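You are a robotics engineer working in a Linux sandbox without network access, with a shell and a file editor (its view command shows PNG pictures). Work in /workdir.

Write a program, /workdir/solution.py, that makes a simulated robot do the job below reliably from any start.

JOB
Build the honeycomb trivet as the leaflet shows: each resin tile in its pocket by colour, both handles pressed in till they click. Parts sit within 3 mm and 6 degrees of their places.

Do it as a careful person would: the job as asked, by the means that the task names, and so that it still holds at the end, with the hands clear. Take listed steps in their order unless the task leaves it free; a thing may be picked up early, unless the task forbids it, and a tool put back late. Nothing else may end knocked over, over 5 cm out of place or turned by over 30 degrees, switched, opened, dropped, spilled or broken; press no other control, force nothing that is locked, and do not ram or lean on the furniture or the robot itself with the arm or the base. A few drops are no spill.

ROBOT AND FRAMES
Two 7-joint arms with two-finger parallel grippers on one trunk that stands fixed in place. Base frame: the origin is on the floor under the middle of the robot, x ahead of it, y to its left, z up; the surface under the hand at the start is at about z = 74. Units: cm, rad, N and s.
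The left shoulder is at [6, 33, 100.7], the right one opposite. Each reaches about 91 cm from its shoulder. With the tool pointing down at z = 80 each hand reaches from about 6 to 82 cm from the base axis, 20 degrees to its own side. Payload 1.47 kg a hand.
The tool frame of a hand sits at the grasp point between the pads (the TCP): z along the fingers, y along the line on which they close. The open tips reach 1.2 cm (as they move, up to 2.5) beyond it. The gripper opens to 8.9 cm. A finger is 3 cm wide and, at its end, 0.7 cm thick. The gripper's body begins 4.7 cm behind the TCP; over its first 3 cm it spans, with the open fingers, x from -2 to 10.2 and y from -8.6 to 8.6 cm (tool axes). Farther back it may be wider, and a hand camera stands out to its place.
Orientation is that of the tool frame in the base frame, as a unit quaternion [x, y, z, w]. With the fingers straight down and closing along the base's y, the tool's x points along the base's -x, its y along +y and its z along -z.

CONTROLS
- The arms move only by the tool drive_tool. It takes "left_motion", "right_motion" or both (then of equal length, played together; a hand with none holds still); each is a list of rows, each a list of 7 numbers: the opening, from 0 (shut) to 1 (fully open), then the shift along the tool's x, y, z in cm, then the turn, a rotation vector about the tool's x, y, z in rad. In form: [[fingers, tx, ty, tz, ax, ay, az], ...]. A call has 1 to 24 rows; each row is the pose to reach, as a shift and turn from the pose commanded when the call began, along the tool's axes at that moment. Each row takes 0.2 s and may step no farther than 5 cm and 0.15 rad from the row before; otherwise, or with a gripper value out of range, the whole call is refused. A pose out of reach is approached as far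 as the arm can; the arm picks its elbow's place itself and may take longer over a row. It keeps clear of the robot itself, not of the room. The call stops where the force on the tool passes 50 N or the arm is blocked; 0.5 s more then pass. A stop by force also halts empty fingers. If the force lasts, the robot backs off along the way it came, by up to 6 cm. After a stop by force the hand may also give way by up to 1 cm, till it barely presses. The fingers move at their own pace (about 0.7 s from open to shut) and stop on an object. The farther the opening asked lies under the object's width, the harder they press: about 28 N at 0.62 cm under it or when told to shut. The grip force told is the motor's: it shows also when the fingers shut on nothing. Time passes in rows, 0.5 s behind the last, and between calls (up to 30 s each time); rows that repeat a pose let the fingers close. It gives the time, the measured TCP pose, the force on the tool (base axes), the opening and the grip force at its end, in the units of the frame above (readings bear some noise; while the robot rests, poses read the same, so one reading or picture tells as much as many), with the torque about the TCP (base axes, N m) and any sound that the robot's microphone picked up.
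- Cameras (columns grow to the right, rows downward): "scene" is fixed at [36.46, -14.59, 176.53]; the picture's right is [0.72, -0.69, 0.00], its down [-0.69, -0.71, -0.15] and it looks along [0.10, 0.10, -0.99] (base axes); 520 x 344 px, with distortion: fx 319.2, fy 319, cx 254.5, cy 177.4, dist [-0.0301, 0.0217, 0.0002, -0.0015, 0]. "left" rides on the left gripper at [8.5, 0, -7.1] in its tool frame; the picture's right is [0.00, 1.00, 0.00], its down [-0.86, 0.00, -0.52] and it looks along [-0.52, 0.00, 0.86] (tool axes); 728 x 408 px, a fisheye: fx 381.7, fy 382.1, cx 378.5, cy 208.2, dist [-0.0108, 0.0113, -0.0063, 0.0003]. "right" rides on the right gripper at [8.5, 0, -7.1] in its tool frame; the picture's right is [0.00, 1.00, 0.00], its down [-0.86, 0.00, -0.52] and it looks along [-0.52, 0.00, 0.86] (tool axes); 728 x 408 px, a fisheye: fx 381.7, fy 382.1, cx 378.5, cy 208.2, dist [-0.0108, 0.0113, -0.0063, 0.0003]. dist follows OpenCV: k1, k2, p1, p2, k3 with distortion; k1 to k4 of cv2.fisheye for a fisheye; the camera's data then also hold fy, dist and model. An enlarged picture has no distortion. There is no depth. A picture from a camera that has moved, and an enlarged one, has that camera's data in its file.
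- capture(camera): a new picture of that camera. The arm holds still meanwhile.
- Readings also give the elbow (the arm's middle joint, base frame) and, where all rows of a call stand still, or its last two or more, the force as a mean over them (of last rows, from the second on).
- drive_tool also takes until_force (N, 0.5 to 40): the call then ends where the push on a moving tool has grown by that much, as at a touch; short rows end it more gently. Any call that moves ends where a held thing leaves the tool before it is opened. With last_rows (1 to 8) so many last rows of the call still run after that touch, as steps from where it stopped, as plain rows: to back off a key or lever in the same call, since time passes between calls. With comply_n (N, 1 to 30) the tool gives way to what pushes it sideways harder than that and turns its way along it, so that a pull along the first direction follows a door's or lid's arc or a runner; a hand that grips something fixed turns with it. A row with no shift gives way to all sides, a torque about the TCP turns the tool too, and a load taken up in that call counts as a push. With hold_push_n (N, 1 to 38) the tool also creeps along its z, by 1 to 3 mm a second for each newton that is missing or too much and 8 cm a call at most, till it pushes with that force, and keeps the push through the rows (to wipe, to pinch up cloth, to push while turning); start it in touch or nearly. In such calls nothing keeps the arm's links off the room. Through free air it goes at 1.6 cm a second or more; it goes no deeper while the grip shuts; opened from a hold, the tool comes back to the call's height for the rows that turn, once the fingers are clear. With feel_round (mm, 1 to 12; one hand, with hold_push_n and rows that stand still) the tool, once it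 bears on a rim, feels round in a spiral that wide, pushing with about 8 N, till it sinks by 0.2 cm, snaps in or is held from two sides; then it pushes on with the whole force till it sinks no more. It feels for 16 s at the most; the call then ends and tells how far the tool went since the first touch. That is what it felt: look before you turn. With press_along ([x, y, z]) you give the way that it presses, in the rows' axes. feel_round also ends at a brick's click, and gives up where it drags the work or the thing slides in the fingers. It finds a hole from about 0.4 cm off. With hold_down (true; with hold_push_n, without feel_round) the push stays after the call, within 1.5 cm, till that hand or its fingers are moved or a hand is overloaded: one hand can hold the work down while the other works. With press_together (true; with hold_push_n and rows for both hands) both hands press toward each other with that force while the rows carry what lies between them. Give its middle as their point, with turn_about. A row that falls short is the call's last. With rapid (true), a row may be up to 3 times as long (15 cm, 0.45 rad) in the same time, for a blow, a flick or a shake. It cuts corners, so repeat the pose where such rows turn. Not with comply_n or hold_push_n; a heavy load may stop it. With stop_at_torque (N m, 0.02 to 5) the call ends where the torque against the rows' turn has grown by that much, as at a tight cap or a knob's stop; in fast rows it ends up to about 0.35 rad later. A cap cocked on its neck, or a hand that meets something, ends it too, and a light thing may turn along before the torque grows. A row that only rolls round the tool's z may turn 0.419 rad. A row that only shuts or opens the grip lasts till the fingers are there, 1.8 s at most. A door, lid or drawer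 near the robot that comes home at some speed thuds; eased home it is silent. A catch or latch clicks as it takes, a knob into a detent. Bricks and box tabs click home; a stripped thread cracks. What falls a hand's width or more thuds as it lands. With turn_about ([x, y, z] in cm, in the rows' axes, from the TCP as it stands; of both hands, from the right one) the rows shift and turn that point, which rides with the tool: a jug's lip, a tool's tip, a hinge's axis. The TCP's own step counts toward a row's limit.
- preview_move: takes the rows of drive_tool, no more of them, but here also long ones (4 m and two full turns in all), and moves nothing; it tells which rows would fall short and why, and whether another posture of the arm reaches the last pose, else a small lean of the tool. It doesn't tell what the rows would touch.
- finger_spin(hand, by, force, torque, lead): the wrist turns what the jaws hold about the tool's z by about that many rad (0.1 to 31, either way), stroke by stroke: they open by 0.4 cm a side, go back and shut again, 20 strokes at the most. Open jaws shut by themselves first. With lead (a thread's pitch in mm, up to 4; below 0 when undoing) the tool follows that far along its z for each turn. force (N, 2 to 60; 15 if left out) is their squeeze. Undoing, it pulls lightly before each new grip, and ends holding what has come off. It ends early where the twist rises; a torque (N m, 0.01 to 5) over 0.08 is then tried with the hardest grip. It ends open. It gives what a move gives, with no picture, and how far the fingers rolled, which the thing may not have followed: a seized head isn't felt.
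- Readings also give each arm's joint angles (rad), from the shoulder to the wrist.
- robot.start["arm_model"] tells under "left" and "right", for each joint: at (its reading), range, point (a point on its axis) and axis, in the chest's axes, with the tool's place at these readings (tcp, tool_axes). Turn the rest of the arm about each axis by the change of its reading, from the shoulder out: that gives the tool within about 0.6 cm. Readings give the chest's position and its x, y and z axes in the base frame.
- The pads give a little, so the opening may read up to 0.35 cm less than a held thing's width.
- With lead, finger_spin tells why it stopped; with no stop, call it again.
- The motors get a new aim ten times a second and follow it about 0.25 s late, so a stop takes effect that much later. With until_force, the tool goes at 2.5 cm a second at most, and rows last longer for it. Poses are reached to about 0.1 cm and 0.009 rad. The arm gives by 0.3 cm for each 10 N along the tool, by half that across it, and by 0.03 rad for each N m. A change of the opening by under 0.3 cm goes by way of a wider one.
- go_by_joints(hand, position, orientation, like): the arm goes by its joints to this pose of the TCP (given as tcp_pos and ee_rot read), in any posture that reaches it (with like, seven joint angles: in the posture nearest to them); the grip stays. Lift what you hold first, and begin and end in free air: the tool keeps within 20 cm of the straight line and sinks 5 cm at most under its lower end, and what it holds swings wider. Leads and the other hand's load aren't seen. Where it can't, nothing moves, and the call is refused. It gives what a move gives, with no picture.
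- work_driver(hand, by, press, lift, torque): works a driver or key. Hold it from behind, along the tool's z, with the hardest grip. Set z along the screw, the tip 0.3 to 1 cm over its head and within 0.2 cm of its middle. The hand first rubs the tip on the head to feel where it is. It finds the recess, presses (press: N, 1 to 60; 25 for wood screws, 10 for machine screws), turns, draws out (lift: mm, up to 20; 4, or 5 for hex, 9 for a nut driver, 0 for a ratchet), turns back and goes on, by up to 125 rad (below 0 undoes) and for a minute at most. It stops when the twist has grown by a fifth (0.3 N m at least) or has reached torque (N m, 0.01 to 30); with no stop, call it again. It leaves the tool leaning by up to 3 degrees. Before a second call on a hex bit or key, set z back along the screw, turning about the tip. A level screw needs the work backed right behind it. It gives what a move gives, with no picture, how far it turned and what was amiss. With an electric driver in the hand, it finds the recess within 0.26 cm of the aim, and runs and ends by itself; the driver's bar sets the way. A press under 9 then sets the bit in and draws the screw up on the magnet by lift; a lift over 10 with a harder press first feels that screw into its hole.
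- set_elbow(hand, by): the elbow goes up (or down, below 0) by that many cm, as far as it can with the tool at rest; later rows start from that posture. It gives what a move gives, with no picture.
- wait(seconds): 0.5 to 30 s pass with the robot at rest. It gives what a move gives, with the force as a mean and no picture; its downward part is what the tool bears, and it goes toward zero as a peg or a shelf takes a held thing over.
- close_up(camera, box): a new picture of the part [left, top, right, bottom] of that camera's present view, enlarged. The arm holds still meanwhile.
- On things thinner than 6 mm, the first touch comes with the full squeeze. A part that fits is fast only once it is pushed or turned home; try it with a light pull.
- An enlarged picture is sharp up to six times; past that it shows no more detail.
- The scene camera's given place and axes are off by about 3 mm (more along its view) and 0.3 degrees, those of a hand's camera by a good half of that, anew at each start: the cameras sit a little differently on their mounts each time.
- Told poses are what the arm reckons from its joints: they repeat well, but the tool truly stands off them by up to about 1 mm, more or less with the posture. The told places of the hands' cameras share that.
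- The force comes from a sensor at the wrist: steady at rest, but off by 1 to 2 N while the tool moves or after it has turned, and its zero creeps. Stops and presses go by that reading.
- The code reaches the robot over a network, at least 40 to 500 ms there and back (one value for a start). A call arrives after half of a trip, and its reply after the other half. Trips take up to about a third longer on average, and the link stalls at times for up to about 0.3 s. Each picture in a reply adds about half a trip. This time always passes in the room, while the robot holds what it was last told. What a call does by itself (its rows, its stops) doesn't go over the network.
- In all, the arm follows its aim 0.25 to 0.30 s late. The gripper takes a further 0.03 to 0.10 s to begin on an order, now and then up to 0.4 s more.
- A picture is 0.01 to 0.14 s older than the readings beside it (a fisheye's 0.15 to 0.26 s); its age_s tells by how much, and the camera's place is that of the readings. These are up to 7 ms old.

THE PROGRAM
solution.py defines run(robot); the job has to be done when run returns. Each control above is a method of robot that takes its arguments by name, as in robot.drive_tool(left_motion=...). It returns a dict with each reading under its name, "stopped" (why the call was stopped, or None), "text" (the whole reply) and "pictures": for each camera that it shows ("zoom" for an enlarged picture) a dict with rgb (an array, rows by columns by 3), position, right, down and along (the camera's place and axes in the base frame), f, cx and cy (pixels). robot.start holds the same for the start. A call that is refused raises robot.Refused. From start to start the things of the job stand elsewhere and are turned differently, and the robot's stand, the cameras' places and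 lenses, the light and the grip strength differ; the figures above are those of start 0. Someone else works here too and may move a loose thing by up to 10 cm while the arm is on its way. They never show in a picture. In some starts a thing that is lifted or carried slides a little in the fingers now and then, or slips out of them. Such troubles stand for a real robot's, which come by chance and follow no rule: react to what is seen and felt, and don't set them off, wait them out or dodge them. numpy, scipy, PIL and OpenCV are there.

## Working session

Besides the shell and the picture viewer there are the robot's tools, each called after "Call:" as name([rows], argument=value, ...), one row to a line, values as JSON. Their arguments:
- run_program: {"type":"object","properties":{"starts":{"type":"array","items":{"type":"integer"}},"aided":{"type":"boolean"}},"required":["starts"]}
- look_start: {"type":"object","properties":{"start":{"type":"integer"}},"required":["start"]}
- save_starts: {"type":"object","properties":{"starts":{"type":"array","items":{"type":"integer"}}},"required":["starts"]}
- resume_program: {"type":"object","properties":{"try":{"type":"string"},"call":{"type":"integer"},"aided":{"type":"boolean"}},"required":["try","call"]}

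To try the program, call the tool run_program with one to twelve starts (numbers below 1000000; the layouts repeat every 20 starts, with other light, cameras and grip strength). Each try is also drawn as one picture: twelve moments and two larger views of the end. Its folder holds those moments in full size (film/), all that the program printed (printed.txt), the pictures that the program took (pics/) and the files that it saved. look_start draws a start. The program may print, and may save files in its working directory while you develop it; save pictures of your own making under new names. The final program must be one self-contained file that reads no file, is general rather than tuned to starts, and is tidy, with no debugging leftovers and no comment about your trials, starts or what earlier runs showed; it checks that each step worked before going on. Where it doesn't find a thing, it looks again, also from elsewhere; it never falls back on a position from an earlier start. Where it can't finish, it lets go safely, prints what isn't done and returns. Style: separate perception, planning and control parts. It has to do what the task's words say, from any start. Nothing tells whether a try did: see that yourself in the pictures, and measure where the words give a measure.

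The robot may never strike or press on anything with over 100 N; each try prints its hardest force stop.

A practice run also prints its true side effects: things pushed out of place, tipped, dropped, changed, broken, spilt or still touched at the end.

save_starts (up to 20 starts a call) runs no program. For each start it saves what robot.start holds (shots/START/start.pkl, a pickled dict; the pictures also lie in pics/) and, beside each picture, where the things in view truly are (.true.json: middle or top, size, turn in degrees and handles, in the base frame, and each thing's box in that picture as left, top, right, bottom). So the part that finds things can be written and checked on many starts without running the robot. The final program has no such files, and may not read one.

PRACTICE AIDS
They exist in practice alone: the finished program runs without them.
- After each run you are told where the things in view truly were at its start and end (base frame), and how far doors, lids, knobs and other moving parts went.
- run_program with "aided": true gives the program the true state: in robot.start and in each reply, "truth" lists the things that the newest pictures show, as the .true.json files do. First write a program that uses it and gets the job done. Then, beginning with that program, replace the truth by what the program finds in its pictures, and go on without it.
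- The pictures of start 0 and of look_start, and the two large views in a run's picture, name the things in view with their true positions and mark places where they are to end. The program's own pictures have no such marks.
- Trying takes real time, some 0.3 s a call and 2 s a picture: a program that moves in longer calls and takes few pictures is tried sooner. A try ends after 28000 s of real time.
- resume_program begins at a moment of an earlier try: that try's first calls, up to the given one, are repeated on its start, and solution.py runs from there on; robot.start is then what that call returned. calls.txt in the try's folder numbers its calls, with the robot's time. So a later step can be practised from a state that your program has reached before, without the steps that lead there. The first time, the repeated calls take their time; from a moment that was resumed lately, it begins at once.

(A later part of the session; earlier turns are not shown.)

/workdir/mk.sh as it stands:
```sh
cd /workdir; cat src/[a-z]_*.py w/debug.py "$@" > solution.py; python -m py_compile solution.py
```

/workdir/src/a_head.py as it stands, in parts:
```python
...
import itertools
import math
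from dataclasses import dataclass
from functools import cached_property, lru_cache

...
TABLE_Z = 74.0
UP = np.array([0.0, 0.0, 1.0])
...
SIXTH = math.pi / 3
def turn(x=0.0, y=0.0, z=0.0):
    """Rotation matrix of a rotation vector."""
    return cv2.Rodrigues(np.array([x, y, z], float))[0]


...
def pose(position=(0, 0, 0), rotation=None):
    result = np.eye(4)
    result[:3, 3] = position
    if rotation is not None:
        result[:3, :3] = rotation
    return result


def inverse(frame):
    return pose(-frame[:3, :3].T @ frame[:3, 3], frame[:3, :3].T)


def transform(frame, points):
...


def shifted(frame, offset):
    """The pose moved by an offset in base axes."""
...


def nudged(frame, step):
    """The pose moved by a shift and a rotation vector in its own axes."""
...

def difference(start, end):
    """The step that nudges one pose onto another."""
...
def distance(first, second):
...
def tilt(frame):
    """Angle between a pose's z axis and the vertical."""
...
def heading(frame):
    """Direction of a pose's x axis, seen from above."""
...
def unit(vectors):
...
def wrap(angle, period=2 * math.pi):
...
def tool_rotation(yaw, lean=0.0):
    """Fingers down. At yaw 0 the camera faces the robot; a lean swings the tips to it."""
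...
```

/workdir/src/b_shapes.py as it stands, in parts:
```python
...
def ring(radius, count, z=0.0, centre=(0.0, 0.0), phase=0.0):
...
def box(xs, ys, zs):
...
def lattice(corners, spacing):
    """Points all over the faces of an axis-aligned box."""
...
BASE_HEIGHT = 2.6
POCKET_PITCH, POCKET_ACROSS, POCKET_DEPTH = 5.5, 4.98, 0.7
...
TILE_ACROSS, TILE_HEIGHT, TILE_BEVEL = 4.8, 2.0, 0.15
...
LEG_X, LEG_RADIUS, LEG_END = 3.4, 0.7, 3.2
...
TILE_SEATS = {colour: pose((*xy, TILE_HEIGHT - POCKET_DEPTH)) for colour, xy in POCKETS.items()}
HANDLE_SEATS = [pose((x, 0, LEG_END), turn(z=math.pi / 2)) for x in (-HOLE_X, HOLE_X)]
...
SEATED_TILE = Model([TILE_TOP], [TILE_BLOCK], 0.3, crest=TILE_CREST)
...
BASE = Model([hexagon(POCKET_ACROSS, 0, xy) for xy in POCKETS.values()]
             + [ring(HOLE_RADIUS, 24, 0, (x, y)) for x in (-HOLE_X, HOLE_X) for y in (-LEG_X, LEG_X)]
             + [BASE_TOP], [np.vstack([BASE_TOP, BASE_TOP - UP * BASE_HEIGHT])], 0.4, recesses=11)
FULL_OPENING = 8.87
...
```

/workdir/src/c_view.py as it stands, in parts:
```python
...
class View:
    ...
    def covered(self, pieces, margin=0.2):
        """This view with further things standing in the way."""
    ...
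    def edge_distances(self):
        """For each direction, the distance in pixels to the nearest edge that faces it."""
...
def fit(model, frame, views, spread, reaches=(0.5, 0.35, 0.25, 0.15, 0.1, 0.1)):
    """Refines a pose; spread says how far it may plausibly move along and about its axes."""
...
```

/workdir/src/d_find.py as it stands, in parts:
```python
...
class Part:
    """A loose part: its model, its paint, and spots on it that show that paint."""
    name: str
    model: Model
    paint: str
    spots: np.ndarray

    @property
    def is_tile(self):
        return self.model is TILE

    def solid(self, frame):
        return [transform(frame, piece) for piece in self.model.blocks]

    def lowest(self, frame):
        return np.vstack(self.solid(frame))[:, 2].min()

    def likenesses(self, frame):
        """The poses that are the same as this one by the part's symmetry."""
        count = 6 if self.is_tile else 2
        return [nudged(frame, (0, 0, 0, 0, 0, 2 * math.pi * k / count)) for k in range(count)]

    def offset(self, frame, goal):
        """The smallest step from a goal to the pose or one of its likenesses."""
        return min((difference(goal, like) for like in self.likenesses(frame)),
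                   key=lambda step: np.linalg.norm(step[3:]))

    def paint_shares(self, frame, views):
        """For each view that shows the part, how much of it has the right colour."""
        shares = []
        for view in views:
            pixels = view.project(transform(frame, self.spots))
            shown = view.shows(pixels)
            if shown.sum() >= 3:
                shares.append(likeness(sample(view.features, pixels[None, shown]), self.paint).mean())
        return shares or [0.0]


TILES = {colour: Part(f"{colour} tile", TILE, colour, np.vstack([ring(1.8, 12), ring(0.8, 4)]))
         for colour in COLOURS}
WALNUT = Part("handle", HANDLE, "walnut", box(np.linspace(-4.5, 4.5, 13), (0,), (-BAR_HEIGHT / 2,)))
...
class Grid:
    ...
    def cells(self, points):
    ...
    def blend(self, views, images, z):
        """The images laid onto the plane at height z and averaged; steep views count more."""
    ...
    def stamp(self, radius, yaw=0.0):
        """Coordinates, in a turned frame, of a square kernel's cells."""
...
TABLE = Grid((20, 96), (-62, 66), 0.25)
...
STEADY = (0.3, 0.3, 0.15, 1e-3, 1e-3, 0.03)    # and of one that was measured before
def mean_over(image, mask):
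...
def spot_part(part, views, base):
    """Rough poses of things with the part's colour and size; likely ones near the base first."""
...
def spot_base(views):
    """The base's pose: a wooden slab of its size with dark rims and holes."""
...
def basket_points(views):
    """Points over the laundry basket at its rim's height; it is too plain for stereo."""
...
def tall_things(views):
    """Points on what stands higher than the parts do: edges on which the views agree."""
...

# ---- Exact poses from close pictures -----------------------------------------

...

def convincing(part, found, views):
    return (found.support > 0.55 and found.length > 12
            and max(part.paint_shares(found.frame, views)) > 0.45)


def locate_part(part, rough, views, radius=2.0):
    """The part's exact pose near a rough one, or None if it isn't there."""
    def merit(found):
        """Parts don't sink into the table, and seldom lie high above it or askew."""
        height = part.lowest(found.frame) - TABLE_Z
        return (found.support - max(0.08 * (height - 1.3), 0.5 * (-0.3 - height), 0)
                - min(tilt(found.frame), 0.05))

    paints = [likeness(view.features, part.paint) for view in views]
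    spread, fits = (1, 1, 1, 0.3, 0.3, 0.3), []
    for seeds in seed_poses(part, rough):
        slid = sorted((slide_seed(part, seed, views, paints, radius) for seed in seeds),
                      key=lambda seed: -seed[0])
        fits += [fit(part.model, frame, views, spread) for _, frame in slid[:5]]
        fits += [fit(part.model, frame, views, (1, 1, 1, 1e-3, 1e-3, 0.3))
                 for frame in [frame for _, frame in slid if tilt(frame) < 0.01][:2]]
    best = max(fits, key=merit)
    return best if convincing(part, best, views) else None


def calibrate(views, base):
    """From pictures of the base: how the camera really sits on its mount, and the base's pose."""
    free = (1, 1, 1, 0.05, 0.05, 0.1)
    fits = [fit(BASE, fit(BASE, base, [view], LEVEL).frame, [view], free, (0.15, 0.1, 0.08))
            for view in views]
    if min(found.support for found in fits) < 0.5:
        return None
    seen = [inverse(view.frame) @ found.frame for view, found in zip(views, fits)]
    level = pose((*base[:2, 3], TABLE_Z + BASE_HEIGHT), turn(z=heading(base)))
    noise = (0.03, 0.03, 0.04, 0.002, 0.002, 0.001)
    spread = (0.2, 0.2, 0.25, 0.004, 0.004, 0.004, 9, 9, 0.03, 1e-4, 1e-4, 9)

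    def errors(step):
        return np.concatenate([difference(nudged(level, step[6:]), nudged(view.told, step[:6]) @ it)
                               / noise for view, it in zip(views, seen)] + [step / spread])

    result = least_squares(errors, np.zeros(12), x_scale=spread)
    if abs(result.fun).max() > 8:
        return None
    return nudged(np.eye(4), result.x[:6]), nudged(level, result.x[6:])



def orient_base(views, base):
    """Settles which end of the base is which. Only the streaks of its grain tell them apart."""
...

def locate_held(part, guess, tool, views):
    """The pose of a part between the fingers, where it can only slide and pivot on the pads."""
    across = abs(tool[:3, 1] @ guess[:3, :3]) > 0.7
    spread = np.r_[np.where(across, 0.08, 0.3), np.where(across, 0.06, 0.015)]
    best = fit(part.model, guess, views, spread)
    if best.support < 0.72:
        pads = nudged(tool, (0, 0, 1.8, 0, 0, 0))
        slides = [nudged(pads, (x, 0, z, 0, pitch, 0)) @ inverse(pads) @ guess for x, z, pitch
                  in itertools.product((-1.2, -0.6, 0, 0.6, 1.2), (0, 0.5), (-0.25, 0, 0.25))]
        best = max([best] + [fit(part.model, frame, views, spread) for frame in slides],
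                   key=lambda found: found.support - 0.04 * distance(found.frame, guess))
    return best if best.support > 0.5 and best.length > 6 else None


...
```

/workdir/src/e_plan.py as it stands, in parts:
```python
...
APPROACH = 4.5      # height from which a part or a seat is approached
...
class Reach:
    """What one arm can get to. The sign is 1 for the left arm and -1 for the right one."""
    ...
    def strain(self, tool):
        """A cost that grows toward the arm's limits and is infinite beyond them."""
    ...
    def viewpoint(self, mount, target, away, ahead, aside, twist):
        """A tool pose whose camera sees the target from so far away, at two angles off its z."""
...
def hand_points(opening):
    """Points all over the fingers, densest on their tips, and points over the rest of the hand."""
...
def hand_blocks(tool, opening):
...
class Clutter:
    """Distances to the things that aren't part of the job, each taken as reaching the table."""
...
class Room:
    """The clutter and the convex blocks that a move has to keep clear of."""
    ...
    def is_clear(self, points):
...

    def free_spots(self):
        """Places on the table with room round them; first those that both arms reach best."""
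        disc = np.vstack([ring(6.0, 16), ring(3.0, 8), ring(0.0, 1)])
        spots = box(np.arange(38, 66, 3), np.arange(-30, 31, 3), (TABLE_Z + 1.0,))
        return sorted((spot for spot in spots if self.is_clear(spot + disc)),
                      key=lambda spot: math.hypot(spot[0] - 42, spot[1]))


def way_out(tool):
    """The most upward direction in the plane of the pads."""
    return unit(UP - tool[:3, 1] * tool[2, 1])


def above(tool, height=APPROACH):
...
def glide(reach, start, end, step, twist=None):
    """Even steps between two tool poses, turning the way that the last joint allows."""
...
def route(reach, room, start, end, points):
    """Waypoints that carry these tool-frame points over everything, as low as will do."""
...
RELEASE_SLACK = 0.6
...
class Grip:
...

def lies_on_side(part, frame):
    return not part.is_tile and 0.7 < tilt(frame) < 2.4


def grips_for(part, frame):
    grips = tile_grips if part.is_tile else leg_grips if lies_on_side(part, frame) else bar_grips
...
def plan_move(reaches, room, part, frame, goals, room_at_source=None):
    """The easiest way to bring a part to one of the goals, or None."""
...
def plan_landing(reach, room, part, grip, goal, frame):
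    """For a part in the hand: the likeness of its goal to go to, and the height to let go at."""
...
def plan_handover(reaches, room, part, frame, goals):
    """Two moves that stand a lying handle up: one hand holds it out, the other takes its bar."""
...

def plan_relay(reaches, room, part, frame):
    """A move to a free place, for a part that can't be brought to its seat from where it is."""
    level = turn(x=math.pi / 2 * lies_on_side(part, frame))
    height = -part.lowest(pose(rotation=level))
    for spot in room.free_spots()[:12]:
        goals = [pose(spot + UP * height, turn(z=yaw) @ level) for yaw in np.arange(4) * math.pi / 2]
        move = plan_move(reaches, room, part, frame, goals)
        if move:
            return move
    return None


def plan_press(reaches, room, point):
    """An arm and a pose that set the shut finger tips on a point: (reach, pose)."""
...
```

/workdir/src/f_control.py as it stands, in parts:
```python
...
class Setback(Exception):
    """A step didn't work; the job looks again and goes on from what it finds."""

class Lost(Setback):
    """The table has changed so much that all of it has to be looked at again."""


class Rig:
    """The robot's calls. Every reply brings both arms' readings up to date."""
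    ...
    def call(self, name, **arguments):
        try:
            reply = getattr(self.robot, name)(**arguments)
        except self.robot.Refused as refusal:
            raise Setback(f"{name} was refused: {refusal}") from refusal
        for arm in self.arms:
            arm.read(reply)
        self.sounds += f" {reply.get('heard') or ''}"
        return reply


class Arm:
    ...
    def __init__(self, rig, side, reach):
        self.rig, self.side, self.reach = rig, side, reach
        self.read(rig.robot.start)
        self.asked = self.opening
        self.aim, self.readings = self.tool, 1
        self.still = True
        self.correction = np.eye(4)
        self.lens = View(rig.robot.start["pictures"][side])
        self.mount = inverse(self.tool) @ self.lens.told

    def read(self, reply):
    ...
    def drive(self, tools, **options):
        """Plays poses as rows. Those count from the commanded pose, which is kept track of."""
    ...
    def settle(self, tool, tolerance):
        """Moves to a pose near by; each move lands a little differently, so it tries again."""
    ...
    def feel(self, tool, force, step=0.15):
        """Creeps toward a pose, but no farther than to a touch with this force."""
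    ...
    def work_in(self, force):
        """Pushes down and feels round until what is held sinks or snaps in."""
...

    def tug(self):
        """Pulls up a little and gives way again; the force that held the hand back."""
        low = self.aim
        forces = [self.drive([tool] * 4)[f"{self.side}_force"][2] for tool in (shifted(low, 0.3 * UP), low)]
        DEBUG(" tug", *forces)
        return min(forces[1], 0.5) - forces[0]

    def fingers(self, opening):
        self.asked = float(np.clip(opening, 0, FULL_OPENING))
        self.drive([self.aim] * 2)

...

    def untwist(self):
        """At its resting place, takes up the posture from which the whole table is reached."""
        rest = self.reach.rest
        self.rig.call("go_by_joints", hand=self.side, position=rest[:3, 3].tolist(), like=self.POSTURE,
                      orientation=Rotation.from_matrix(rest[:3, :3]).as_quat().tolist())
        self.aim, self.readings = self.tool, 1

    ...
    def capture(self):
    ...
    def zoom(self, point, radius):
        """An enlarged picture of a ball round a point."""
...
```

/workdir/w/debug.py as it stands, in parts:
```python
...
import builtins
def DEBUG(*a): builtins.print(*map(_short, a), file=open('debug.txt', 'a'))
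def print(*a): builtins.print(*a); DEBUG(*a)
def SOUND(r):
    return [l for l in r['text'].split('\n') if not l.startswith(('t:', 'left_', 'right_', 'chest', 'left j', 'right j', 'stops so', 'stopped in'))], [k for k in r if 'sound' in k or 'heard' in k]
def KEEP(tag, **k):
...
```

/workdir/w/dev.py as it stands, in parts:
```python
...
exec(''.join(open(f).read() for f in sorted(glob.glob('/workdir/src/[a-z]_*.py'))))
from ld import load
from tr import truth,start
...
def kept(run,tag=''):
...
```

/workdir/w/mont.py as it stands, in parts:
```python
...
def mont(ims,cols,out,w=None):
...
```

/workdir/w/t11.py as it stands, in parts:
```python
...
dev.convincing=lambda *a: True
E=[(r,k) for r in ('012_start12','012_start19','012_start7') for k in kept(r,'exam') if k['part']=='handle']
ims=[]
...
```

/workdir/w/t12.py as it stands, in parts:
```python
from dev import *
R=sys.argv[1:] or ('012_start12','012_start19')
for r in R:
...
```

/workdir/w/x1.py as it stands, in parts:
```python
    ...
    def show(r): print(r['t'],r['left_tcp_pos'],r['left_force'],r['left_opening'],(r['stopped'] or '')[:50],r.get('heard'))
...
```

View /workdir/w/m.png

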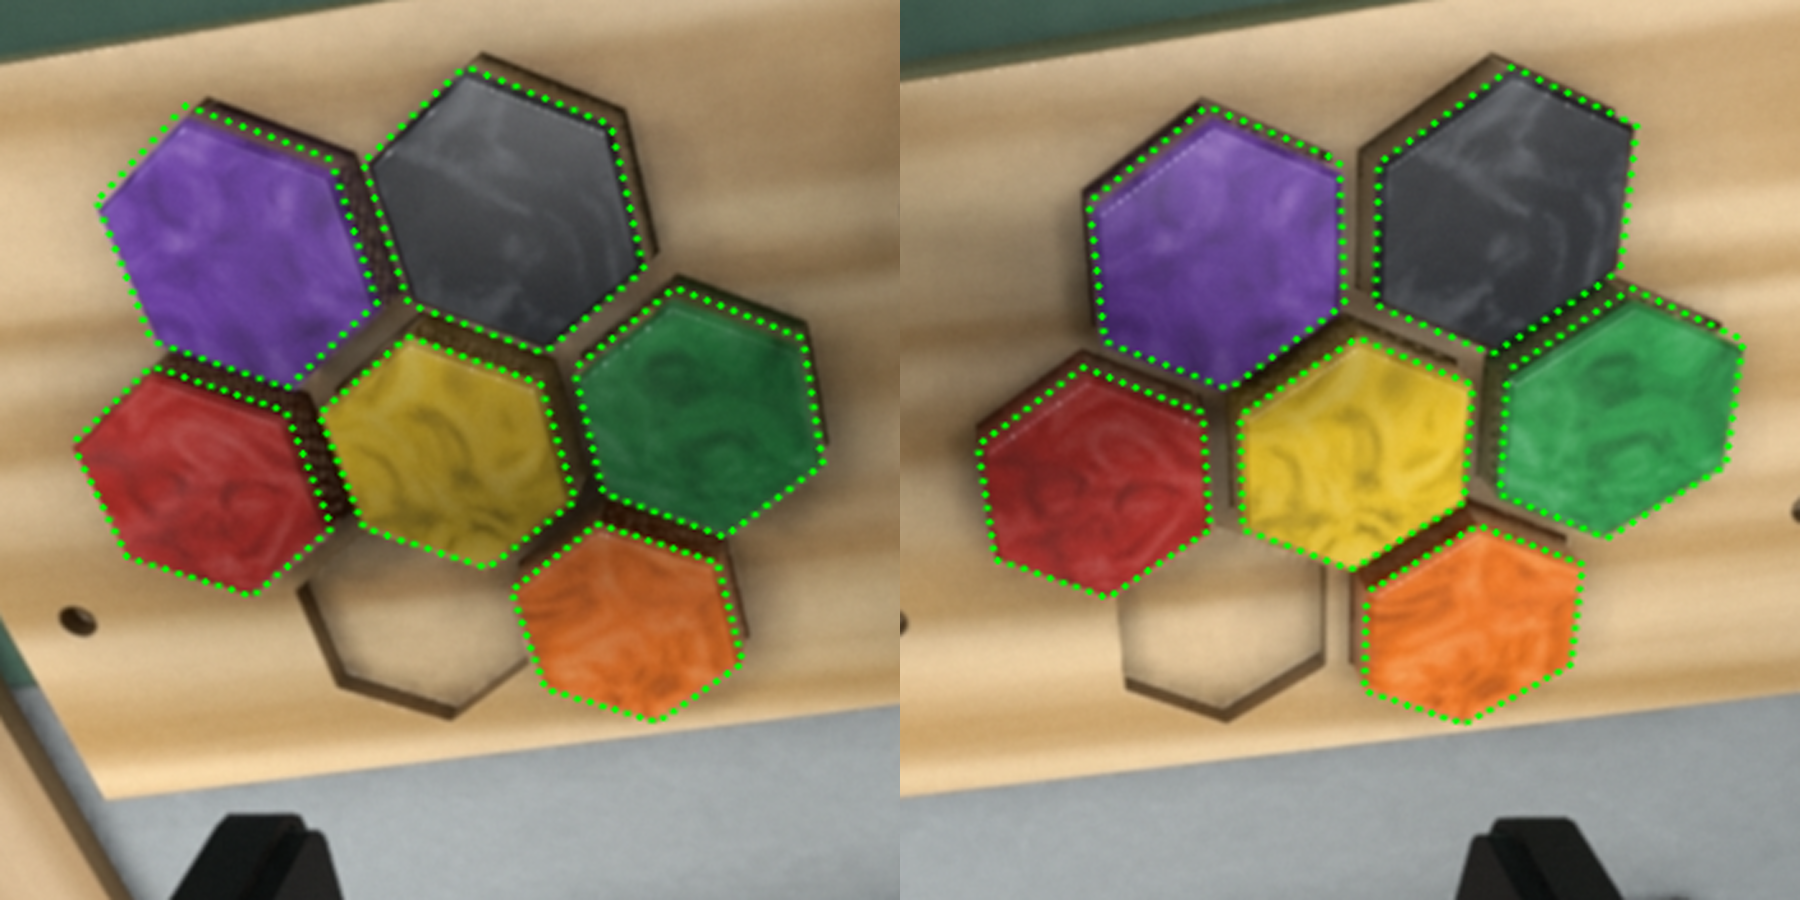

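```bash
cd /workdir; python - <<'E'
p='src/d_find.py'; s=open(p).read()
a=s.index('    def offset(self, frame, goal):'); b=s.index('    def paint_shares')
s=s[:a]+s[b:]
s=s.replace('''    def likenesses(self, frame):
        """The poses that are the same as this one by the part's symmetry."""
        count = 6 if self.is_tile else 2
        return [nudged(frame, (0, 0, 0, 0, 0, 2 * math.pi * k / count)) for k in range(count)]
''','''    def likenesses(self, frame):
        """The poses that are the same as this one by the part's symmetry."""
        count = 6 if self.is_tile else 2
        return [nudged(frame, (0, 0, 0, 0, 0, 2 * math.pi * k / count)) for k in range(count)]

    def lies_on_side(self, frame):
        return not self.is_tile and 0.7 < tilt(frame) < 2.4

    def is_upended(self, frame):
        """A tile on its edge, or a handle with its pegs in the air."""
        return tilt(frame) > (1.0 if self.is_tile else 2.4)
''')
a=s.index('def convincing'); b=s.index('def locate_part')
s=s[:a]+'''def right_colour(part, frame, views):
    """Whether the thing at this pose has the part's paint, and no other tile's more so."""
    rivals = TILES.values() if part.is_tile else [part]
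    best = max(max(rival.paint_shares(frame, views)) for rival in rivals)
    return max(part.paint_shares(frame, views)) >= max(best, 0.2)


'''+s[b:]
s=s.replace('''    return best if convincing(part, best, views) else None
''','''    found = best.support > 0.55 and best.length > 12 and right_colour(part, best.frame, views)
    DEBUG(part.name, found, best.frame[:3, 3], tilt(best.frame), best.support, np.array(part.paint_shares(best.frame, views)))
    return best.frame if found else None
''')
s=s.replace("result.x[6:])\n\n\n\ndef orient_base","result.x[6:])\n\n\ndef orient_base")
a=s.index('def locate_held')
s=s[:a]+'''def follow_base(base, views):
    """The base's pose near the one it had before, or None if it isn't there."""
    guess = pose((*base[:2, 3], TABLE_Z + BASE_HEIGHT), turn(z=heading(base)))
    best = fit(BASE, guess, views, STEADY)
    if best.support < 0.65:
        steps = itertools.product((-1.4, -0.7, 0, 0.7, 1.4), (-1.4, -0.7, 0, 0.7, 1.4), (-0.05, 0, 0.05))
        best = max((fit(BASE, nudged(guess, (x, y, 0, 0, 0, yaw)), views, STEADY)
                    for x, y, yaw in steps), key=lambda found: found.support)
    DEBUG(" base", difference(base, best.frame)[:3], best.support, round(best.length))
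    return best.frame if best.support > 0.55 else None


def follow_part(part, guess, views, doubt):
    """The pose of a part that should still be at the guess, or None if it isn't."""
    found = fit(part.model, guess, views, doubt * np.array([0.2, 0.2, 0.1, 0.005, 0.005, 0.03]))
    DEBUG(" pre", difference(guess, found.frame), found.support, round(found.length))
    return found.frame if found.support > 0.5 else None


def locate_held(part, guess, tool, views):
    """The pose of a part between the fingers, where it can only slide and pivot on the pads."""
    across = abs(tool[:3, 1] @ guess[:3, :3]) > 0.7
    best = fit(part.model, guess, views, np.r_[0.1, 0.1, 0.06, np.where(across, 0.005, 0.015)],
               (0.25, 0.15, 0.1, 0.1))
    if best.support < 0.85 or distance(best.frame, guess) > 0.25:
        spread = np.r_[np.where(across, 0.08, 0.3), np.where(across, 0.06, 0.015)]
        pads = nudged(tool, (0, 0, 1.8, 0, 0, 0))
        slides = [nudged(pads, (x, 0, z, 0, pitch, 0)) @ inverse(pads) @ guess for x, z, pitch
                  in itertools.product((-1.2, -0.6, 0, 0.6, 1.2), (0, 0.5), (-0.25, 0, 0.25))]
        best = max([best] + [fit(part.model, frame, views, spread) for frame in slides],
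                   key=lambda found: found.support - 0.04 * distance(found.frame, guess))
    DEBUG(" held", difference(guess, best.frame), best.support, round(best.length))
    return best.frame if best.support > 0.5 and best.length > 3 else None


def locate_seated(part, goal, views):
    """The pose of the part that lies at a seat, or None if there is none."""
    model = SEATED_TILE if part.is_tile else part.model
    found = fit(model, goal, views, STEADY, (0.2, 0.15, 0.1))
    if found.support < 0.75:
        found = fit(model, goal, views, (0.3, 0.3, 0.3, 0.1 if part.is_tile else 0.01, 0.1, 0.1))
    DEBUG("  at", part.name, difference(goal, found.frame), found.support) if found.support < 0.85 or distance(goal, found.frame) > 0.2 else 0
    return found.frame if found.support > 0.5 and right_colour(part, found.frame, views) else None
'''
s=s.replace('''# ---- Exact poses from close pictures''','''def bare_spots(views):
    """Places with no edge round them, where a part can be put down; the handiest first."""
    edges = [(view.edge_distances.min(0) < 2).astype(np.float32) for view in views]
    rough = mean_over(TABLE.blend(views, edges, TABLE_Z), np.hypot(*TABLE.stamp(6)) < 6)
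    spots = box(np.arange(36, 64, 2.0), np.arange(-36, 37, 2.0), (TABLE_Z + 1.0,))
    costs = 400 * rough[TABLE.cells(spots)] + np.hypot(spots[:, 0] - 42, spots[:, 1])
    return spots[costs.argsort()]


# ---- Exact poses from close pictures''')
open(p,'w').write(s)

p='src/e_plan.py'; s=open(p).read()
a=s.index('    def free_spots(self):'); b=s.index('def way_out')
s=s[:a]+'''    def vacant(self, spots):
        """Those of the spots on the table that have room round them."""
        disc = np.vstack([ring(6.0, 16), ring(3.0, 8), ring(0.0, 1)])
        return [spot for spot in spots if self.is_clear(spot + disc)]


'''+s[b:]
s=s.replace('''def lies_on_side(part, frame):
    return not part.is_tile and 0.7 < tilt(frame) < 2.4


''','')
s=s.replace("lies_on_side(part, frame)","part.lies_on_side(frame)")
s=s.replace("def plan_relay(reaches, room, part, frame):","def plan_relay(reaches, room, part, frame, spots):")
s=s.replace("for spot in room.free_spots()[:12]:","for spot in room.vacant(spots)[:24:3]:")
s+='''

def plan_topple(reaches, room, part, frame):
    """A stroke of the shut finger tips that tips an upended part over: (reach, start, end)."""
    corners = np.vstack(part.solid(frame))
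    top = np.array([*corners.mean(0)[:2], corners[:, 2].max() - 1.0])
    top += 0 if part.is_tile else LEG_X * frame[:3, 0]
    across = unit(frame[:3, 2 if part.is_tile else 1] * (1, 1, 0))
    for way in sorted((across, -across), key=lambda way: way[0]):
        press = plan_press(reaches, room, top - 3.5 * way)
        if press:
            return *press, shifted(press[1], 4.5 * way)
    return None
'''
open(p,'w').write(s)

p='src/f_control.py'; s=open(p).read()
a=s.index('    def tug(self):'); b=s.index('    def fingers')
s=s[:a]+s[b:]
s=s.replace('''class Lost(Setback):
    """The table has changed so much that all of it has to be looked at again."""


''','')
s=s.replace('''        self.sounds += f" {reply.get('heard') or ''}"
        return reply
''','''        self.sounds += str(reply.get("heard") or "")
        DEBUG("  ~", name, reply.get("heard"), reply["stopped"]) if reply.get("heard") or (reply["stopped"] and "until_force" not in arguments) else 0
        return reply

    @property
    def clicked(self):
        """Whether a catch was heard to take, and not to pop open again."""
        return self.sounds.rfind("snap") > self.sounds.rfind("pop")
''')
open(p,'w').write(s)
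E
cat > src/g_job.py <<'E'


# =============================================================================
# The job
# =============================================================================

# Stations from which an arm pictures its half of the table: x, y, z, yaw and lean.
# The second round is for what the first one didn't show.
SURVEYS = (((53, 38, 108, 0.6, 0.1), (67, 27, 104, 0.35, 0.05), (61, 9, 105, 0.1, 0.05),
            (50, 20, 108, 0.2, 0.1), (40, 7, 110, 0.0, 0.15), (39, 30, 110, 0.5, 0.15)),
           ((43, 50, 108, 1.0, 0.2), (60, 44, 106, 0.8, 0.0), (64, 16, 103, 1.3, 0.0),
            (57, -2, 104, 0.9, 0.0), (44, 2, 108, 0.9, 0.1), (38, 18, 108, 0.3, 0.3)))
REACHES = (Reach(1), Reach(-1))
TRIES = 10              # steps and setbacks for each part


@dataclass(eq=False)
class Item:
    """A part of the kit and what is known of it."""
    part: Part
    frame: np.ndarray = None    # None while it isn't found
    unsure: bool = False        # it may have left that place
    seat: np.ndarray = None     # its place on the base, once it is at it
    home: bool = False          # a tile was felt to lie in its pocket, a handle has clicked
    tries: int = 0

    def forget(self):
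        self.frame, self.unsure, self.seat, self.home = None, False, None, False


class Bench:
    """What is known of the table, and the looking that keeps it up to date."""

    def __init__(self, rig):
        self.arms = rig.arms
        self.items = [Item(part) for part in (*TILES.values(), WALNUT, WALNUT)]
        self.base = None
        self.clutter = Clutter(np.zeros((0, 3)))
        self.spots = []
        self.snags = []         # blocks where the fingers met something unseen
        self.calibrated = False
        self.stale = True       # the whole table has to be looked at

    def blocks(self, without=None):
        return [block for item in self.items if item is not without and item.frame is not None
                for block in item.part.solid(item.frame)]

    def room(self, without=None):
        base = [] if self.base is None else [transform(self.base, BASE.blocks[0])]
        return Room(self.clutter, self.blocks(without) + base + self.snags)

    def seats(self, item):
        """The places on the base that are open to an item, the one that suits it best first."""
        if item.part.is_tile:
            return [TILE_SEATS[item.part.paint]]
        twin, = (other for other in self.items if other.part is item.part and other is not item)

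        def detour(seat):
            goal = self.base @ seat
            return distance(goal, item.frame) - (0 if twin.frame is None else distance(goal, twin.frame))

        return sorted((seat for seat in HANDLE_SEATS if seat is not twin.seat), key=detour)

    def seat_under(self, item, radius):
        return next((seat for seat in self.seats(item)
                     if np.linalg.norm((self.base @ seat - item.frame)[:2, 3]) < radius), None)

    def set_base(self, frame):
        for item in self.items:
            if item.seat is not None:
                item.frame = frame @ inverse(self.base) @ item.frame
        self.base = frame

    # ---- Getting about ----

    def arm(self, reach):
        """An arm in a good posture, with the other one out of its way."""
        other, arm = sorted(self.arms, key=lambda arm: arm.reach == reach)
        self.park(other)
        if arm.wound_up:
            self.park(arm)
        return arm

    def arm_near(self, frame):
        return self.arm(Reach(1 if frame[1, 3] > 0 else -1))

    def park(self, arm):
        if distance(arm.tool, arm.reach.rest) > 3:
            self.travel(arm, arm.reach.rest)
        if arm.wound_up:
            arm.untwist()

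    def travel(self, arm, tool, held=None):
        points = np.vstack(hand_points(round(max(arm.opening, arm.asked), 1)))[::3]
        if held:
            load = lattice(np.vstack(held.part.model.blocks), 1.0)
            points = np.vstack([points, transform(inverse(arm.tool) @ held.frame, load)])
        with carrying(arm, held):
            arm.move(*route(arm.reach, self.room(held), arm.aim, tool, points))

    def look(self, arm, frame, radius, *viewpoint):
        """An enlarged picture from a viewpoint, taken between the open fingers."""
        arm.asked = FULL_OPENING
        self.travel(arm, arm.reach.viewpoint(arm.mount, frame[:3, 3], *viewpoint))
        return arm.zoom(frame[:3, 3], radius)

    # ---- Finding things ----

    def survey(self, stations):
        views = []
        for reach in REACHES:
            arm = self.arm(reach)
            arm.asked = 0.45
            for x, y, z, yaw, lean in stations:
                self.travel(arm, pose((x, y * reach.sign, z), tool_rotation(yaw * reach.sign, lean)))
                views.append(arm.capture())
        return views

    def take_stock(self):
        """Finds the base, the clutter and every part whose place isn't known."""
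        self.snags = []
        for stations, twist in zip(SURVEYS, (0.8, 2.0)):
            views = self.survey(stations)
            KEEP("survey", views=views)
            if stations is SURVEYS[0]:
                self.clutter = Clutter(np.vstack([basket_points(views), tall_things(views)]))
                self.spots = bare_spots(views)
            self.stale = not self.find_base(views)
            if not self.stale and self.find_parts(views, twist):
                break
        if self.stale:
            raise Setback("the base wasn't found")

    def find_base(self, views):
        if not self.calibrated:
            self.base = spot_base(views)
            self.calibrated = all(self.calibrate(self.arm(reach)) for reach in REACHES[::-1])
            return self.calibrated
        if self.inspect(self.arm_near(self.base)):
            return True
        frame = spot_base(views)
        backward = abs(wrap(heading(frame) - heading(self.base))) > math.pi / 2
        self.set_base(nudged(frame, (0, 0, 0, 0, 0, math.pi * backward)))
        return self.inspect(self.arm_near(self.base))

    def calibrate(self, arm):
        views = [self.look(arm, self.base, 16, away, 0.4, aside * arm.reach.sign, twist)
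                 for away, aside, twist in ((33, 0, 0.6), (30, 0, 2.6), (24, -0.25, 1.2))]
        result = calibrate(views, self.base)
        KEEP("cal", views=views, base=self.base)
        if result:
            arm.correction, base = result
            for view in views:
                view.frame = view.told @ arm.correction
            self.base = orient_base(views, base)
        DEBUG("base", bool(result), self.base[:3, 3], math.degrees(heading(self.base)))
        return bool(result)

    def find_parts(self, views, twist):
        """Follows up the likeliest places of the missing parts; tells whether all were found."""
        for item in self.items:
            if (item.frame is not None and item.seat is None
                    and np.percentile(item.part.paint_shares(item.frame, views), 70) < 0.5):
                item.forget()
        lost = [item for item in self.items if item.frame is None]
        places = {part.name: spot_part(part, views, self.base)
                  for part in {item.part.name: item.part for item in lost}.values()}
        for _ in range(4):
            leads = [(item, places[item.part.name].pop(0)) for item in lost
                     if item.frame is None and places[item.part.name]]
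            for item, rough in sorted(leads, key=lambda lead: -lead[1][1, 3]):
                self.examine(item, rough, twist)
        return all(item.frame is not None for item in lost)

    def examine(self, item, rough, twist=0.8):
        """Looks for an item from close by, and notes where it is, if it is there."""
        part, arm = item.part, self.arm_near(rough)
        views = [self.look(arm, rough, 7 if part.is_tile else 9, 26, 0.38, aside, twist)
                 for aside in (-0.35, 0.35)]
        item.forget()
        frame = locate_part(part, rough, views)
        KEEP("exam", views=views, part=part.name, rough=rough, frame=frame)
        if frame is not None and not any(other.frame is not None and distance(other.frame, frame) < 1.2
                                         for other in self.items):
            item.frame = frame
            item.seat = self.seat_under(item, 0.6) if tilt(frame) < 0.3 else None

    def verify(self, item):
        """Looks for an item where it was last."""
        rough = shifted(item.frame, UP * min(TABLE_Z + 1.5 - item.part.lowest(item.frame), 0))
        item.seat = self.seat_under(item, 2.0)
        if item.seat is not None:
            self.inspect(self.arm_near(self.base))
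        if item.unsure:
            self.examine(item, rough)

    def track_base(self, views):
        frame = follow_base(self.base, [view.covered(self.blocks()) for view in views])
        if frame is None:
            self.stale = True
        else:
            self.set_base(frame)
        return frame is not None

    def inspect(self, arm):
        """Pictures the trivet and checks what is on it; tells whether the base was there."""
        views = [self.look(arm, self.base, 15, 31, 0.42, aside, 0.8) for aside in (-0.3, 0.3)]
        KEEP("check", views=views, base=self.base, seats=[(i.part.name, i.seat) for i in self.items if i.seat is not None], blocks=self.blocks())
        if not self.track_base(views):
            return False
        for view in views:      # so that places count from the base as each picture shows it
            seen = fit(BASE, self.base, [view.covered(self.blocks())], STEADY, (0.2, 0.1, 0.1))
            view.frame = self.base @ inverse(seen.frame) @ view.frame
        for item in (item for item in self.items if item.seat is not None):
            goal = self.base @ item.seat
            frame = locate_seated(item.part, goal, views)
            item.unsure = frame is None
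            item.home = item.home and not item.unsure and distance(frame, goal) < 0.3
            item.frame = goal if item.home or item.unsure else frame
        return True


@contextmanager
def carrying(arm, item):
    """Lets an item's pose follow the hand, however the moves end."""
    start = arm.tool
    try:
        yield
    finally:
        if item:
            item.frame = arm.tool @ inverse(start) @ item.frame


class Job:
    """Puts the parts in, in the leaflet's order, and checks each step."""

    def __init__(self, robot):
        self.rig = Rig(robot)
        self.bench = Bench(self.rig)
        self.held = {}          # arm: item

    # ---- Taking and letting go ----

    def grasp(self, arm, item, move, cover=()):
        """From just above a part: looks once more, goes down and shuts the fingers."""
        part, grip = item.part, move.grip
        item.unsure = True
        view = arm.zoom(move.source[:3, 3], 7).covered(cover)
        frame = follow_part(part, move.source, [view], doubt=3.0 if cover else 1.0)
        KEEP("pre", views=[view], part=part.name, guess=move.source, frame=frame, blocks=self.bench.blocks(item))
        if frame is None:
            raise Setback(f"the {part.name} isn't where it was")
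        tool = frame @ grip.tool
        arm.settle(above(tool, 2.0), 0.15)
        arm.feel(tool, 5, 0.3)
        if distance(arm.tool, tool) > 0.4:
            DEBUG(" snag", difference(tool, arm.tool))
            self.bench.snags += hand_blocks(arm.tool, arm.opening)[0:4:3]
            raise Setback(f"something is in the way beside the {part.name}")
        arm.fingers(grip.width - 0.8)
        DEBUG(" grip", arm.opening, difference(tool, arm.tool)[:3])
        if abs(arm.opening - grip.width) > 0.4:
            raise Setback(f"the fingers missed the {part.name}")
        item.frame, item.seat, self.held[arm] = frame, None, item

    def take(self, item, move):
        arm = self.bench.arm(move.reach)
        DEBUG(">", item.part.name, arm.side, "lean", math.pi - tilt(move.source @ move.grip.tool), move.grip.drop, move.cost)
        arm.asked = move.grip.width + move.grip.slack
        self.bench.travel(arm, above(move.source @ move.grip.tool))
        self.grasp(arm, item, move)
        with carrying(arm, item):
            arm.rise()
        return arm

    def let_go(self, arm, slack=RELEASE_SLACK):
        arm.fingers(arm.opening + slack)
        self.held.pop(arm, None)
        arm.rise()

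    def check_hold(self, arm, item):
        """Measures how a part sits in the fingers now; gives the picture."""
        if not arm.holds:
            raise Setback(f"the {item.part.name} has left the fingers")
        view = arm.zoom(item.frame[:3, 3], 7)
        frame = locate_held(item.part, item.frame, arm.tool, [view])
        KEEP("held", views=[view], part=item.part.name, guess=item.frame, frame=frame, tool=arm.tool)
        if frame is None:
            raise Setback(f"the {item.part.name} isn't in the fingers as it should be")
        item.frame = frame
        return view

    def set_down(self, arm, item, spots):
        """Lowers a held part onto the first of the spots that the arm can reach."""
        foot = np.array([*item.frame[:2, 3], item.part.lowest(item.frame)])
        for tool in (shifted(arm.tool, spot - foot + 2 * UP) for spot in spots):
            if arm.reach.strain(tool) < math.inf:
                self.bench.travel(arm, tool, item)
                break
        with carrying(arm, item):
            arm.feel(shifted(arm.aim, UP * (TABLE_Z - 0.3 - item.part.lowest(item.frame))), 4, 0.25)
        self.let_go(arm, 1.2)

    def hand_over(self, item, giving, taking):
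        """Passes a lying handle from one hand to the other, which gets it by the bar."""
        taker = self.bench.arm(taking.reach)
        giver = self.take(item, giving)
        self.bench.travel(giver, giving.goal @ giving.grip.tool, item)
        self.check_hold(giver, item)
        with carrying(giver, item):
            giver.move(giving.goal @ inverse(item.frame) @ giver.tool)
        aside = np.array([0.0, 14.0 * taker.reach.sign, 0.0])
        ready = above(taking.source @ taking.grip.tool)
        taker.asked = taking.grip.width + taking.grip.slack
        taker.move(shifted(ready, aside + 8 * UP), ready)
        self.grasp(taker, item, taking, hand_blocks(giver.tool, giver.opening)[:6])
        giver.fingers(giver.opening + RELEASE_SLACK)
        del self.held[giver]
        back = nudged(giver.aim, (0, 0, -APPROACH, 0, 0, 0))
        giver.move(back, step=1.5)
        giver.move(shifted(back, 8 * UP - aside), giver.reach.rest)
        return taker

    def free_hands(self):
        """Puts down what is still held, and takes the fingers up from between things."""
        for arm in sorted(self.rig.arms, key=lambda arm: arm in self.held):
            item = self.held.get(arm)
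            if item and arm.holds:
                self.bench.arm(arm.reach, keep_posture=True)
                self.set_down(arm, item, self.bench.room(item).vacant(self.bench.spots))
            elif item or arm.tool[2, 3] < TABLE_Z + 16:
                self.let_go(arm)

    # ---- Putting a part in ----

    def bring(self, arm, item, seat):
        """Carries a part over its seat and measures both.

        Gives the tool pose that seats it, and the height above that at which to let go.
        """
        bench = self.bench
        for looks in range(4):
            grip = Grip(inverse(item.frame) @ arm.tool, arm.opening, RELEASE_SLACK, 0.0)
            goal, drop = plan_landing(arm.reach, bench.room(item), item.part, grip,
                                      bench.base @ seat, item.frame)
            if goal is None:
                break
            tool = goal @ grip.tool
            if looks and (abs(difference(above(tool), arm.tool)) < (1, 1, 1, 0.1, 0.1, 0.1)).all():
                return tool, drop
            bench.travel(arm, above(tool), item)
            if not bench.track_base([self.check_hold(arm, item), arm.capture()]):
                raise Setback("the base isn't where it was")
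        raise Setback(f"the {item.part.name} can't be seated the way it is held")

    def lower_tile(self, arm, tool, drop):
        """Lowers a tile till it touches or has to be let go; tells whether the pocket took it."""
        arm.feel(above(tool, drop or -0.3), 4)
        DEBUG(" in", difference(tool, arm.tool), drop)
        return arm.tool[2, 3] - tool[2, 3] < max(drop + 0.25, POCKET_DEPTH - TILE_BEVEL)

    def click_handle(self, arm, tool):
        """Presses a handle in, feeling for the holes if need be; tells whether it clicked."""
        self.rig.sounds = ""
        arm.feel(above(tool, -0.2), 4)
        DEBUG(" touch", difference(tool, arm.tool))
        for force in (9, 13):
            if arm.holds and not self.rig.clicked:
                arm.work_in(force)
                DEBUG(" in", difference(tool, arm.tool))
        return self.rig.clicked

    def put_in(self, arm, item, seat):
        for _ in range(3):
            tool, drop = self.bring(arm, item, seat)
            with carrying(arm, item):
                arm.move(above(tool, 2.6))
                arm.settle(above(tool, max(1.1, drop + 0.2)), 0.07)
                if self.lower_tile(arm, tool, drop) if item.part.is_tile else self.click_handle(arm, tool):
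                    break
                arm.rise()
        else:
            raise Setback(f"the {item.part.name} wouldn't go in")
        if not arm.holds:
            raise Setback(f"the {item.part.name} has left the fingers")
        on_floor = abs(arm.tool[2, 3] - tool[2, 3]) < 0.2
        item.seat = seat
        self.let_go(arm)
        item.home = on_floor if item.part.is_tile else self.rig.clicked
        self.bench.inspect(arm)

    def ready_tips(self, reach, tool):
        """Brings shut fingers to just above a pose."""
        arm = self.bench.arm(reach)
        arm.asked = 0.0
        self.bench.travel(arm, above(tool))
        arm.settle(above(tool, 1.2), 0.15)
        return arm

    def press_tile(self, item):
        """Feels whether a tile lies on its pocket's floor, and slides it off the rim if not."""
        goal = self.bench.base @ item.seat
        plan = plan_press(REACHES, self.bench.room(item), (*item.frame[:2, 3], goal[2, 3]))
        if not plan:
            raise Setback(f"no hand gets at the {item.part.name}")
        arm, tool = self.ready_tips(*plan), plan[1]
        arm.feel(above(tool, -0.3), 4)
        DEBUG(" press", difference(tool, arm.tool), difference(goal, item.frame))
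        if arm.tool[2, 3] - tool[2, 3] > 0.2:
            askew = wrap(heading(item.frame) - heading(goal), SIXTH)
            slide = pose((*goal[:2, 3], -0.15), turn(z=-askew)) @ pose((*-item.frame[:2, 3], 0))
            arm.drive(glide(arm.reach, arm.aim, slide @ arm.aim, 0.08))
            arm.feel(shifted(arm.aim, -0.8 * UP), 6)
            DEBUG(" slid", difference(tool, arm.tool))
        if arm.tool[2, 3] - tool[2, 3] > 0.2:
            arm.work_in(6)
            DEBUG(" worked", difference(tool, arm.tool))
        item.home = abs(arm.tool[2, 3] - tool[2, 3] + 0.1) < 0.3
        arm.rise()
        self.bench.inspect(arm)

    def topple(self, item):
        plan = plan_topple(REACHES, self.bench.room(), item.part, item.frame)
        if not plan:
            raise Setback(f"no hand gets at the {item.part.name}")
        reach, start, end = plan
        arm = self.ready_tips(reach, start)
        item.unsure = True
        arm.feel(start, 4, 0.3)
        arm.feel(end, 5, 0.3)

    def install(self, item):
        """Takes a part to its seat, or else to a place from which it can be taken there."""
        bench = self.bench
        scene = REACHES, bench.room(item), item.part, item.frame
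        for seat in bench.seats(item):
            if item.part.lies_on_side(item.frame):
                moves = plan_handover(*scene, [bench.base @ seat])
                arm = moves and self.hand_over(item, *moves)
            else:
                move = plan_move(*scene, [bench.base @ seat])
                arm = move and self.take(item, move)
            if arm:
                return self.put_in(arm, item, seat)
        move = plan_relay(*scene, bench.spots)
        if not move:
            bench.stale = item.unsure = True
            raise Setback(f"no hand gets at the {item.part.name}")
        arm = self.take(item, move)
        bench.travel(arm, shifted(move.goal @ move.grip.tool, 2 * UP), item)
        return self.set_down(arm, item, [])

    # ---- The whole ----

    def next_item(self):
        """Tiles in the leaflet's order, then the handles; of those, one that has fallen first."""
        def rank(item):
            return (not item.part.is_tile, item.frame is None or not item.part.lies_on_side(item.frame))

        return min((item for item in self.bench.items if not item.home and item.tries < TRIES),
                   key=rank, default=None)

    def advance(self, item):
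        """Looks at what is in doubt, and takes the step that an item needs next."""
        bench = self.bench
        self.free_hands()
        if bench.stale:
            bench.take_stock()
        for other in bench.items:
            if other.unsure:
                bench.verify(other)
        if item.frame is None:
            bench.take_stock()
        if item.frame is None:
            item.tries += 3
            raise Setback(f"the {item.part.name} wasn't found")
        if item.part.is_upended(item.frame):
            self.topple(item)
        elif item.part.is_tile and item.seat is not None and item.tries % 4:
            self.press_tile(item)
        else:
            self.install(item)

    def attempt(self, step, *arguments):
        try:
            step(*arguments)
        except Setback as setback:
            print(f"Setback: {setback}.")

    def build(self):
        for arm in self.rig.arms:
            self.attempt(self.bench.park, arm)
        while item := self.next_item():
            item.tries += 1
            self.attempt(self.advance, item)

    def finish(self):
        self.attempt(self.free_hands)
        for arm in self.rig.arms:
            self.attempt(self.bench.park, arm)
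        missing = [item.part.name for item in self.bench.items if not item.home]
        print(f"Not in place: {', '.join(missing)}." if missing else "The trivet is built.")


def run(robot):
    job = Job(robot)
    try:
        job.build()
    finally:
        job.finish()
E
python - <<'E'
p='/workdir/src/g_job.py'; s=open(p).read()
s=s.replace('''        for arm in sorted(self.rig.arms, key=lambda arm: arm in self.held):
            item = self.held.get(arm)
            if item and arm.holds:
                self.bench.arm(arm.reach, keep_posture=True)
''','''        arms = sorted(self.rig.arms, key=lambda arm: arm in self.held)
        for arm, other in (arms, arms[::-1]):
            item = self.held.get(arm)
            if item and arm.holds and other not in self.held:
                self.bench.park(other)
''')
open(p,'w').write(s)
p='/workdir/src/f_control.py'; s=open(p).read()
s=s.replace('''    def fingers(self, opening):''','''    def rise(self):
        self.move(above(self.aim), step=1.5)

    def fingers(self, opening):''')
s=s.replace('''    def untwist(self):''','''    @property
    def wound_up(self):
        return not self.posed or abs(self.joints[2]) > 1.2

    def untwist(self):''')
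s=s.replace('''        rest = self.reach.rest
        self.rig.call("go_by''','''        rest, self.posed = self.reach.rest, True
        self.rig.call("go_by''')
s=s.replace('''        self.still = True
        self.correction''','''        self.still, self.posed = True, False
        self.correction''')
open(p,'w').write(s)
p='/workdir/src/a_head.py'; s=open(p).read()
s=s.replace("import math\nfrom dataclasses","import math\nfrom contextlib import contextmanager\nfrom dataclasses")
open(p,'w').write(s)
p='/workdir/w/dev.py'; s=open(p).read()
s=s.replace("from ld import load","def DEBUG(*a):\n    if VERBOSE: print(*a)\nVERBOSE=False\nfrom ld import load")
open(p,'w').write(s)
E
sh mk.sh; python --version; cd w; cat t1.py; cat > t14.py <<'E'
from dev import *
ims=[]
for r,i in (('012_start12',0),('012_start7',0),('012_start19',4)):
    V=kept(r,'survey')[i]['views']; t=time.time()
    sp=bare_spots(V); print(time.time()-t)
    b=spot_base(V); print(b[:3,3],heading(b))
    room=Room(Clutter(np.vstack([basket_points(V),tall_things(V)])),[transform(b,BASE.blocks[0])])
    t=time.time();sp=room.vacant(sp); print(time.time()-t)
    im=np.dstack([TABLE.blend(V,[v.rgb[...,c].astype(np.float32) for v in V],74) for c in (2,1,0)]).astype(np.uint8)
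    for j,s in enumerate(sp[:24]): cv2.circle(im,tuple(int(x) for x in TABLE.cells(s)[::-1]),4 if j else 7,(0,0,255),-1)
    for j,f in enumerate(spot_part(WALNUT,V,b)): cv2.putText(im,str(j),tuple(int(x) for x in TABLE.cells(f[:3,3])[::-1]),0,0.6,(255,0,255),2)
    ims.append(im)
mont(ims,3,'m.png')
E
OMP_NUM_THREADS=1 python t14.py
```

```text
Python 3.13.15
from dev import *
ims=[]
for s in NEW:
    log=load(s); V=[view_of(l) for l in log if l['tag']=='survey']; T=truth(s%20)
    t0=time.time(); b=spot_base(V); tb=[t for t in T if 'trivet base' in t['name']][0]
    print(s,'base',b[:3,3]-tb['centre'],wrap(math.degrees(math.atan2(b[1,0],b[0,0]))-tb['yaw'],180),round(time.time()-t0,1))
    out=[]
    for p in list(TILES.values())+[WALNUT]:
        t0=time.time(); pl=best_places((tile_layers if p.is_tile else handle_layers)(p,V),2 if p.is_tile else 4,4)
        ts=[t for t in T if t['name'].startswith(p.paint) and ('resin' in t['name'] or 'walnut' in t['name'])]
        out.append(p.paint+' '+' '.join(f"{sc:.2f}({min(np.linalg.norm(f[:2,3]-t['centre'][:2]) for t in ts):.1f})" for sc,f in pl))
    print('  ',' | '.join(out),round(time.time()-t0,1))
    t0=time.time(); P=tall_things(V); print('   tall',len(P),time.time()-t0)
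    im=np.dstack([TABLE.blend(V,[v.rgb[...,k].astype(np.float32) for v in V],76) for k in (2,1,0)]).astype(np.uint8).copy()
    for p,r,c in zip(P,*TABLE.cells(P)): im[r:r+2,c:c+2]=cv2.applyColorMap(np.uint8([[(p[2]-79)*16]]),cv2.COLORMAP_JET)[0,0]
    ims.append(im[::-1,::-1])
mont(ims,3,'m.png')
1.2471327781677246
[53.907  3.723 76.775] 1.5699343781610529
0.01023721694946289
1.181912899017334
[52.005 -3.414 76.713] -0.0033896238977135494
0.01014566421508789
1.1326572895050049
[52.963  3.338 76.894] 1.5937605985416419
0.009488105773925781
```

View /workdir/w/m.png

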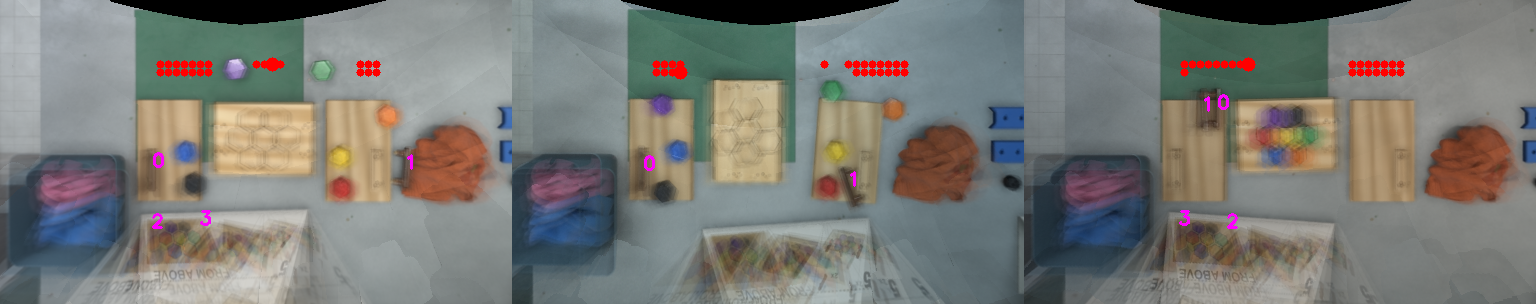

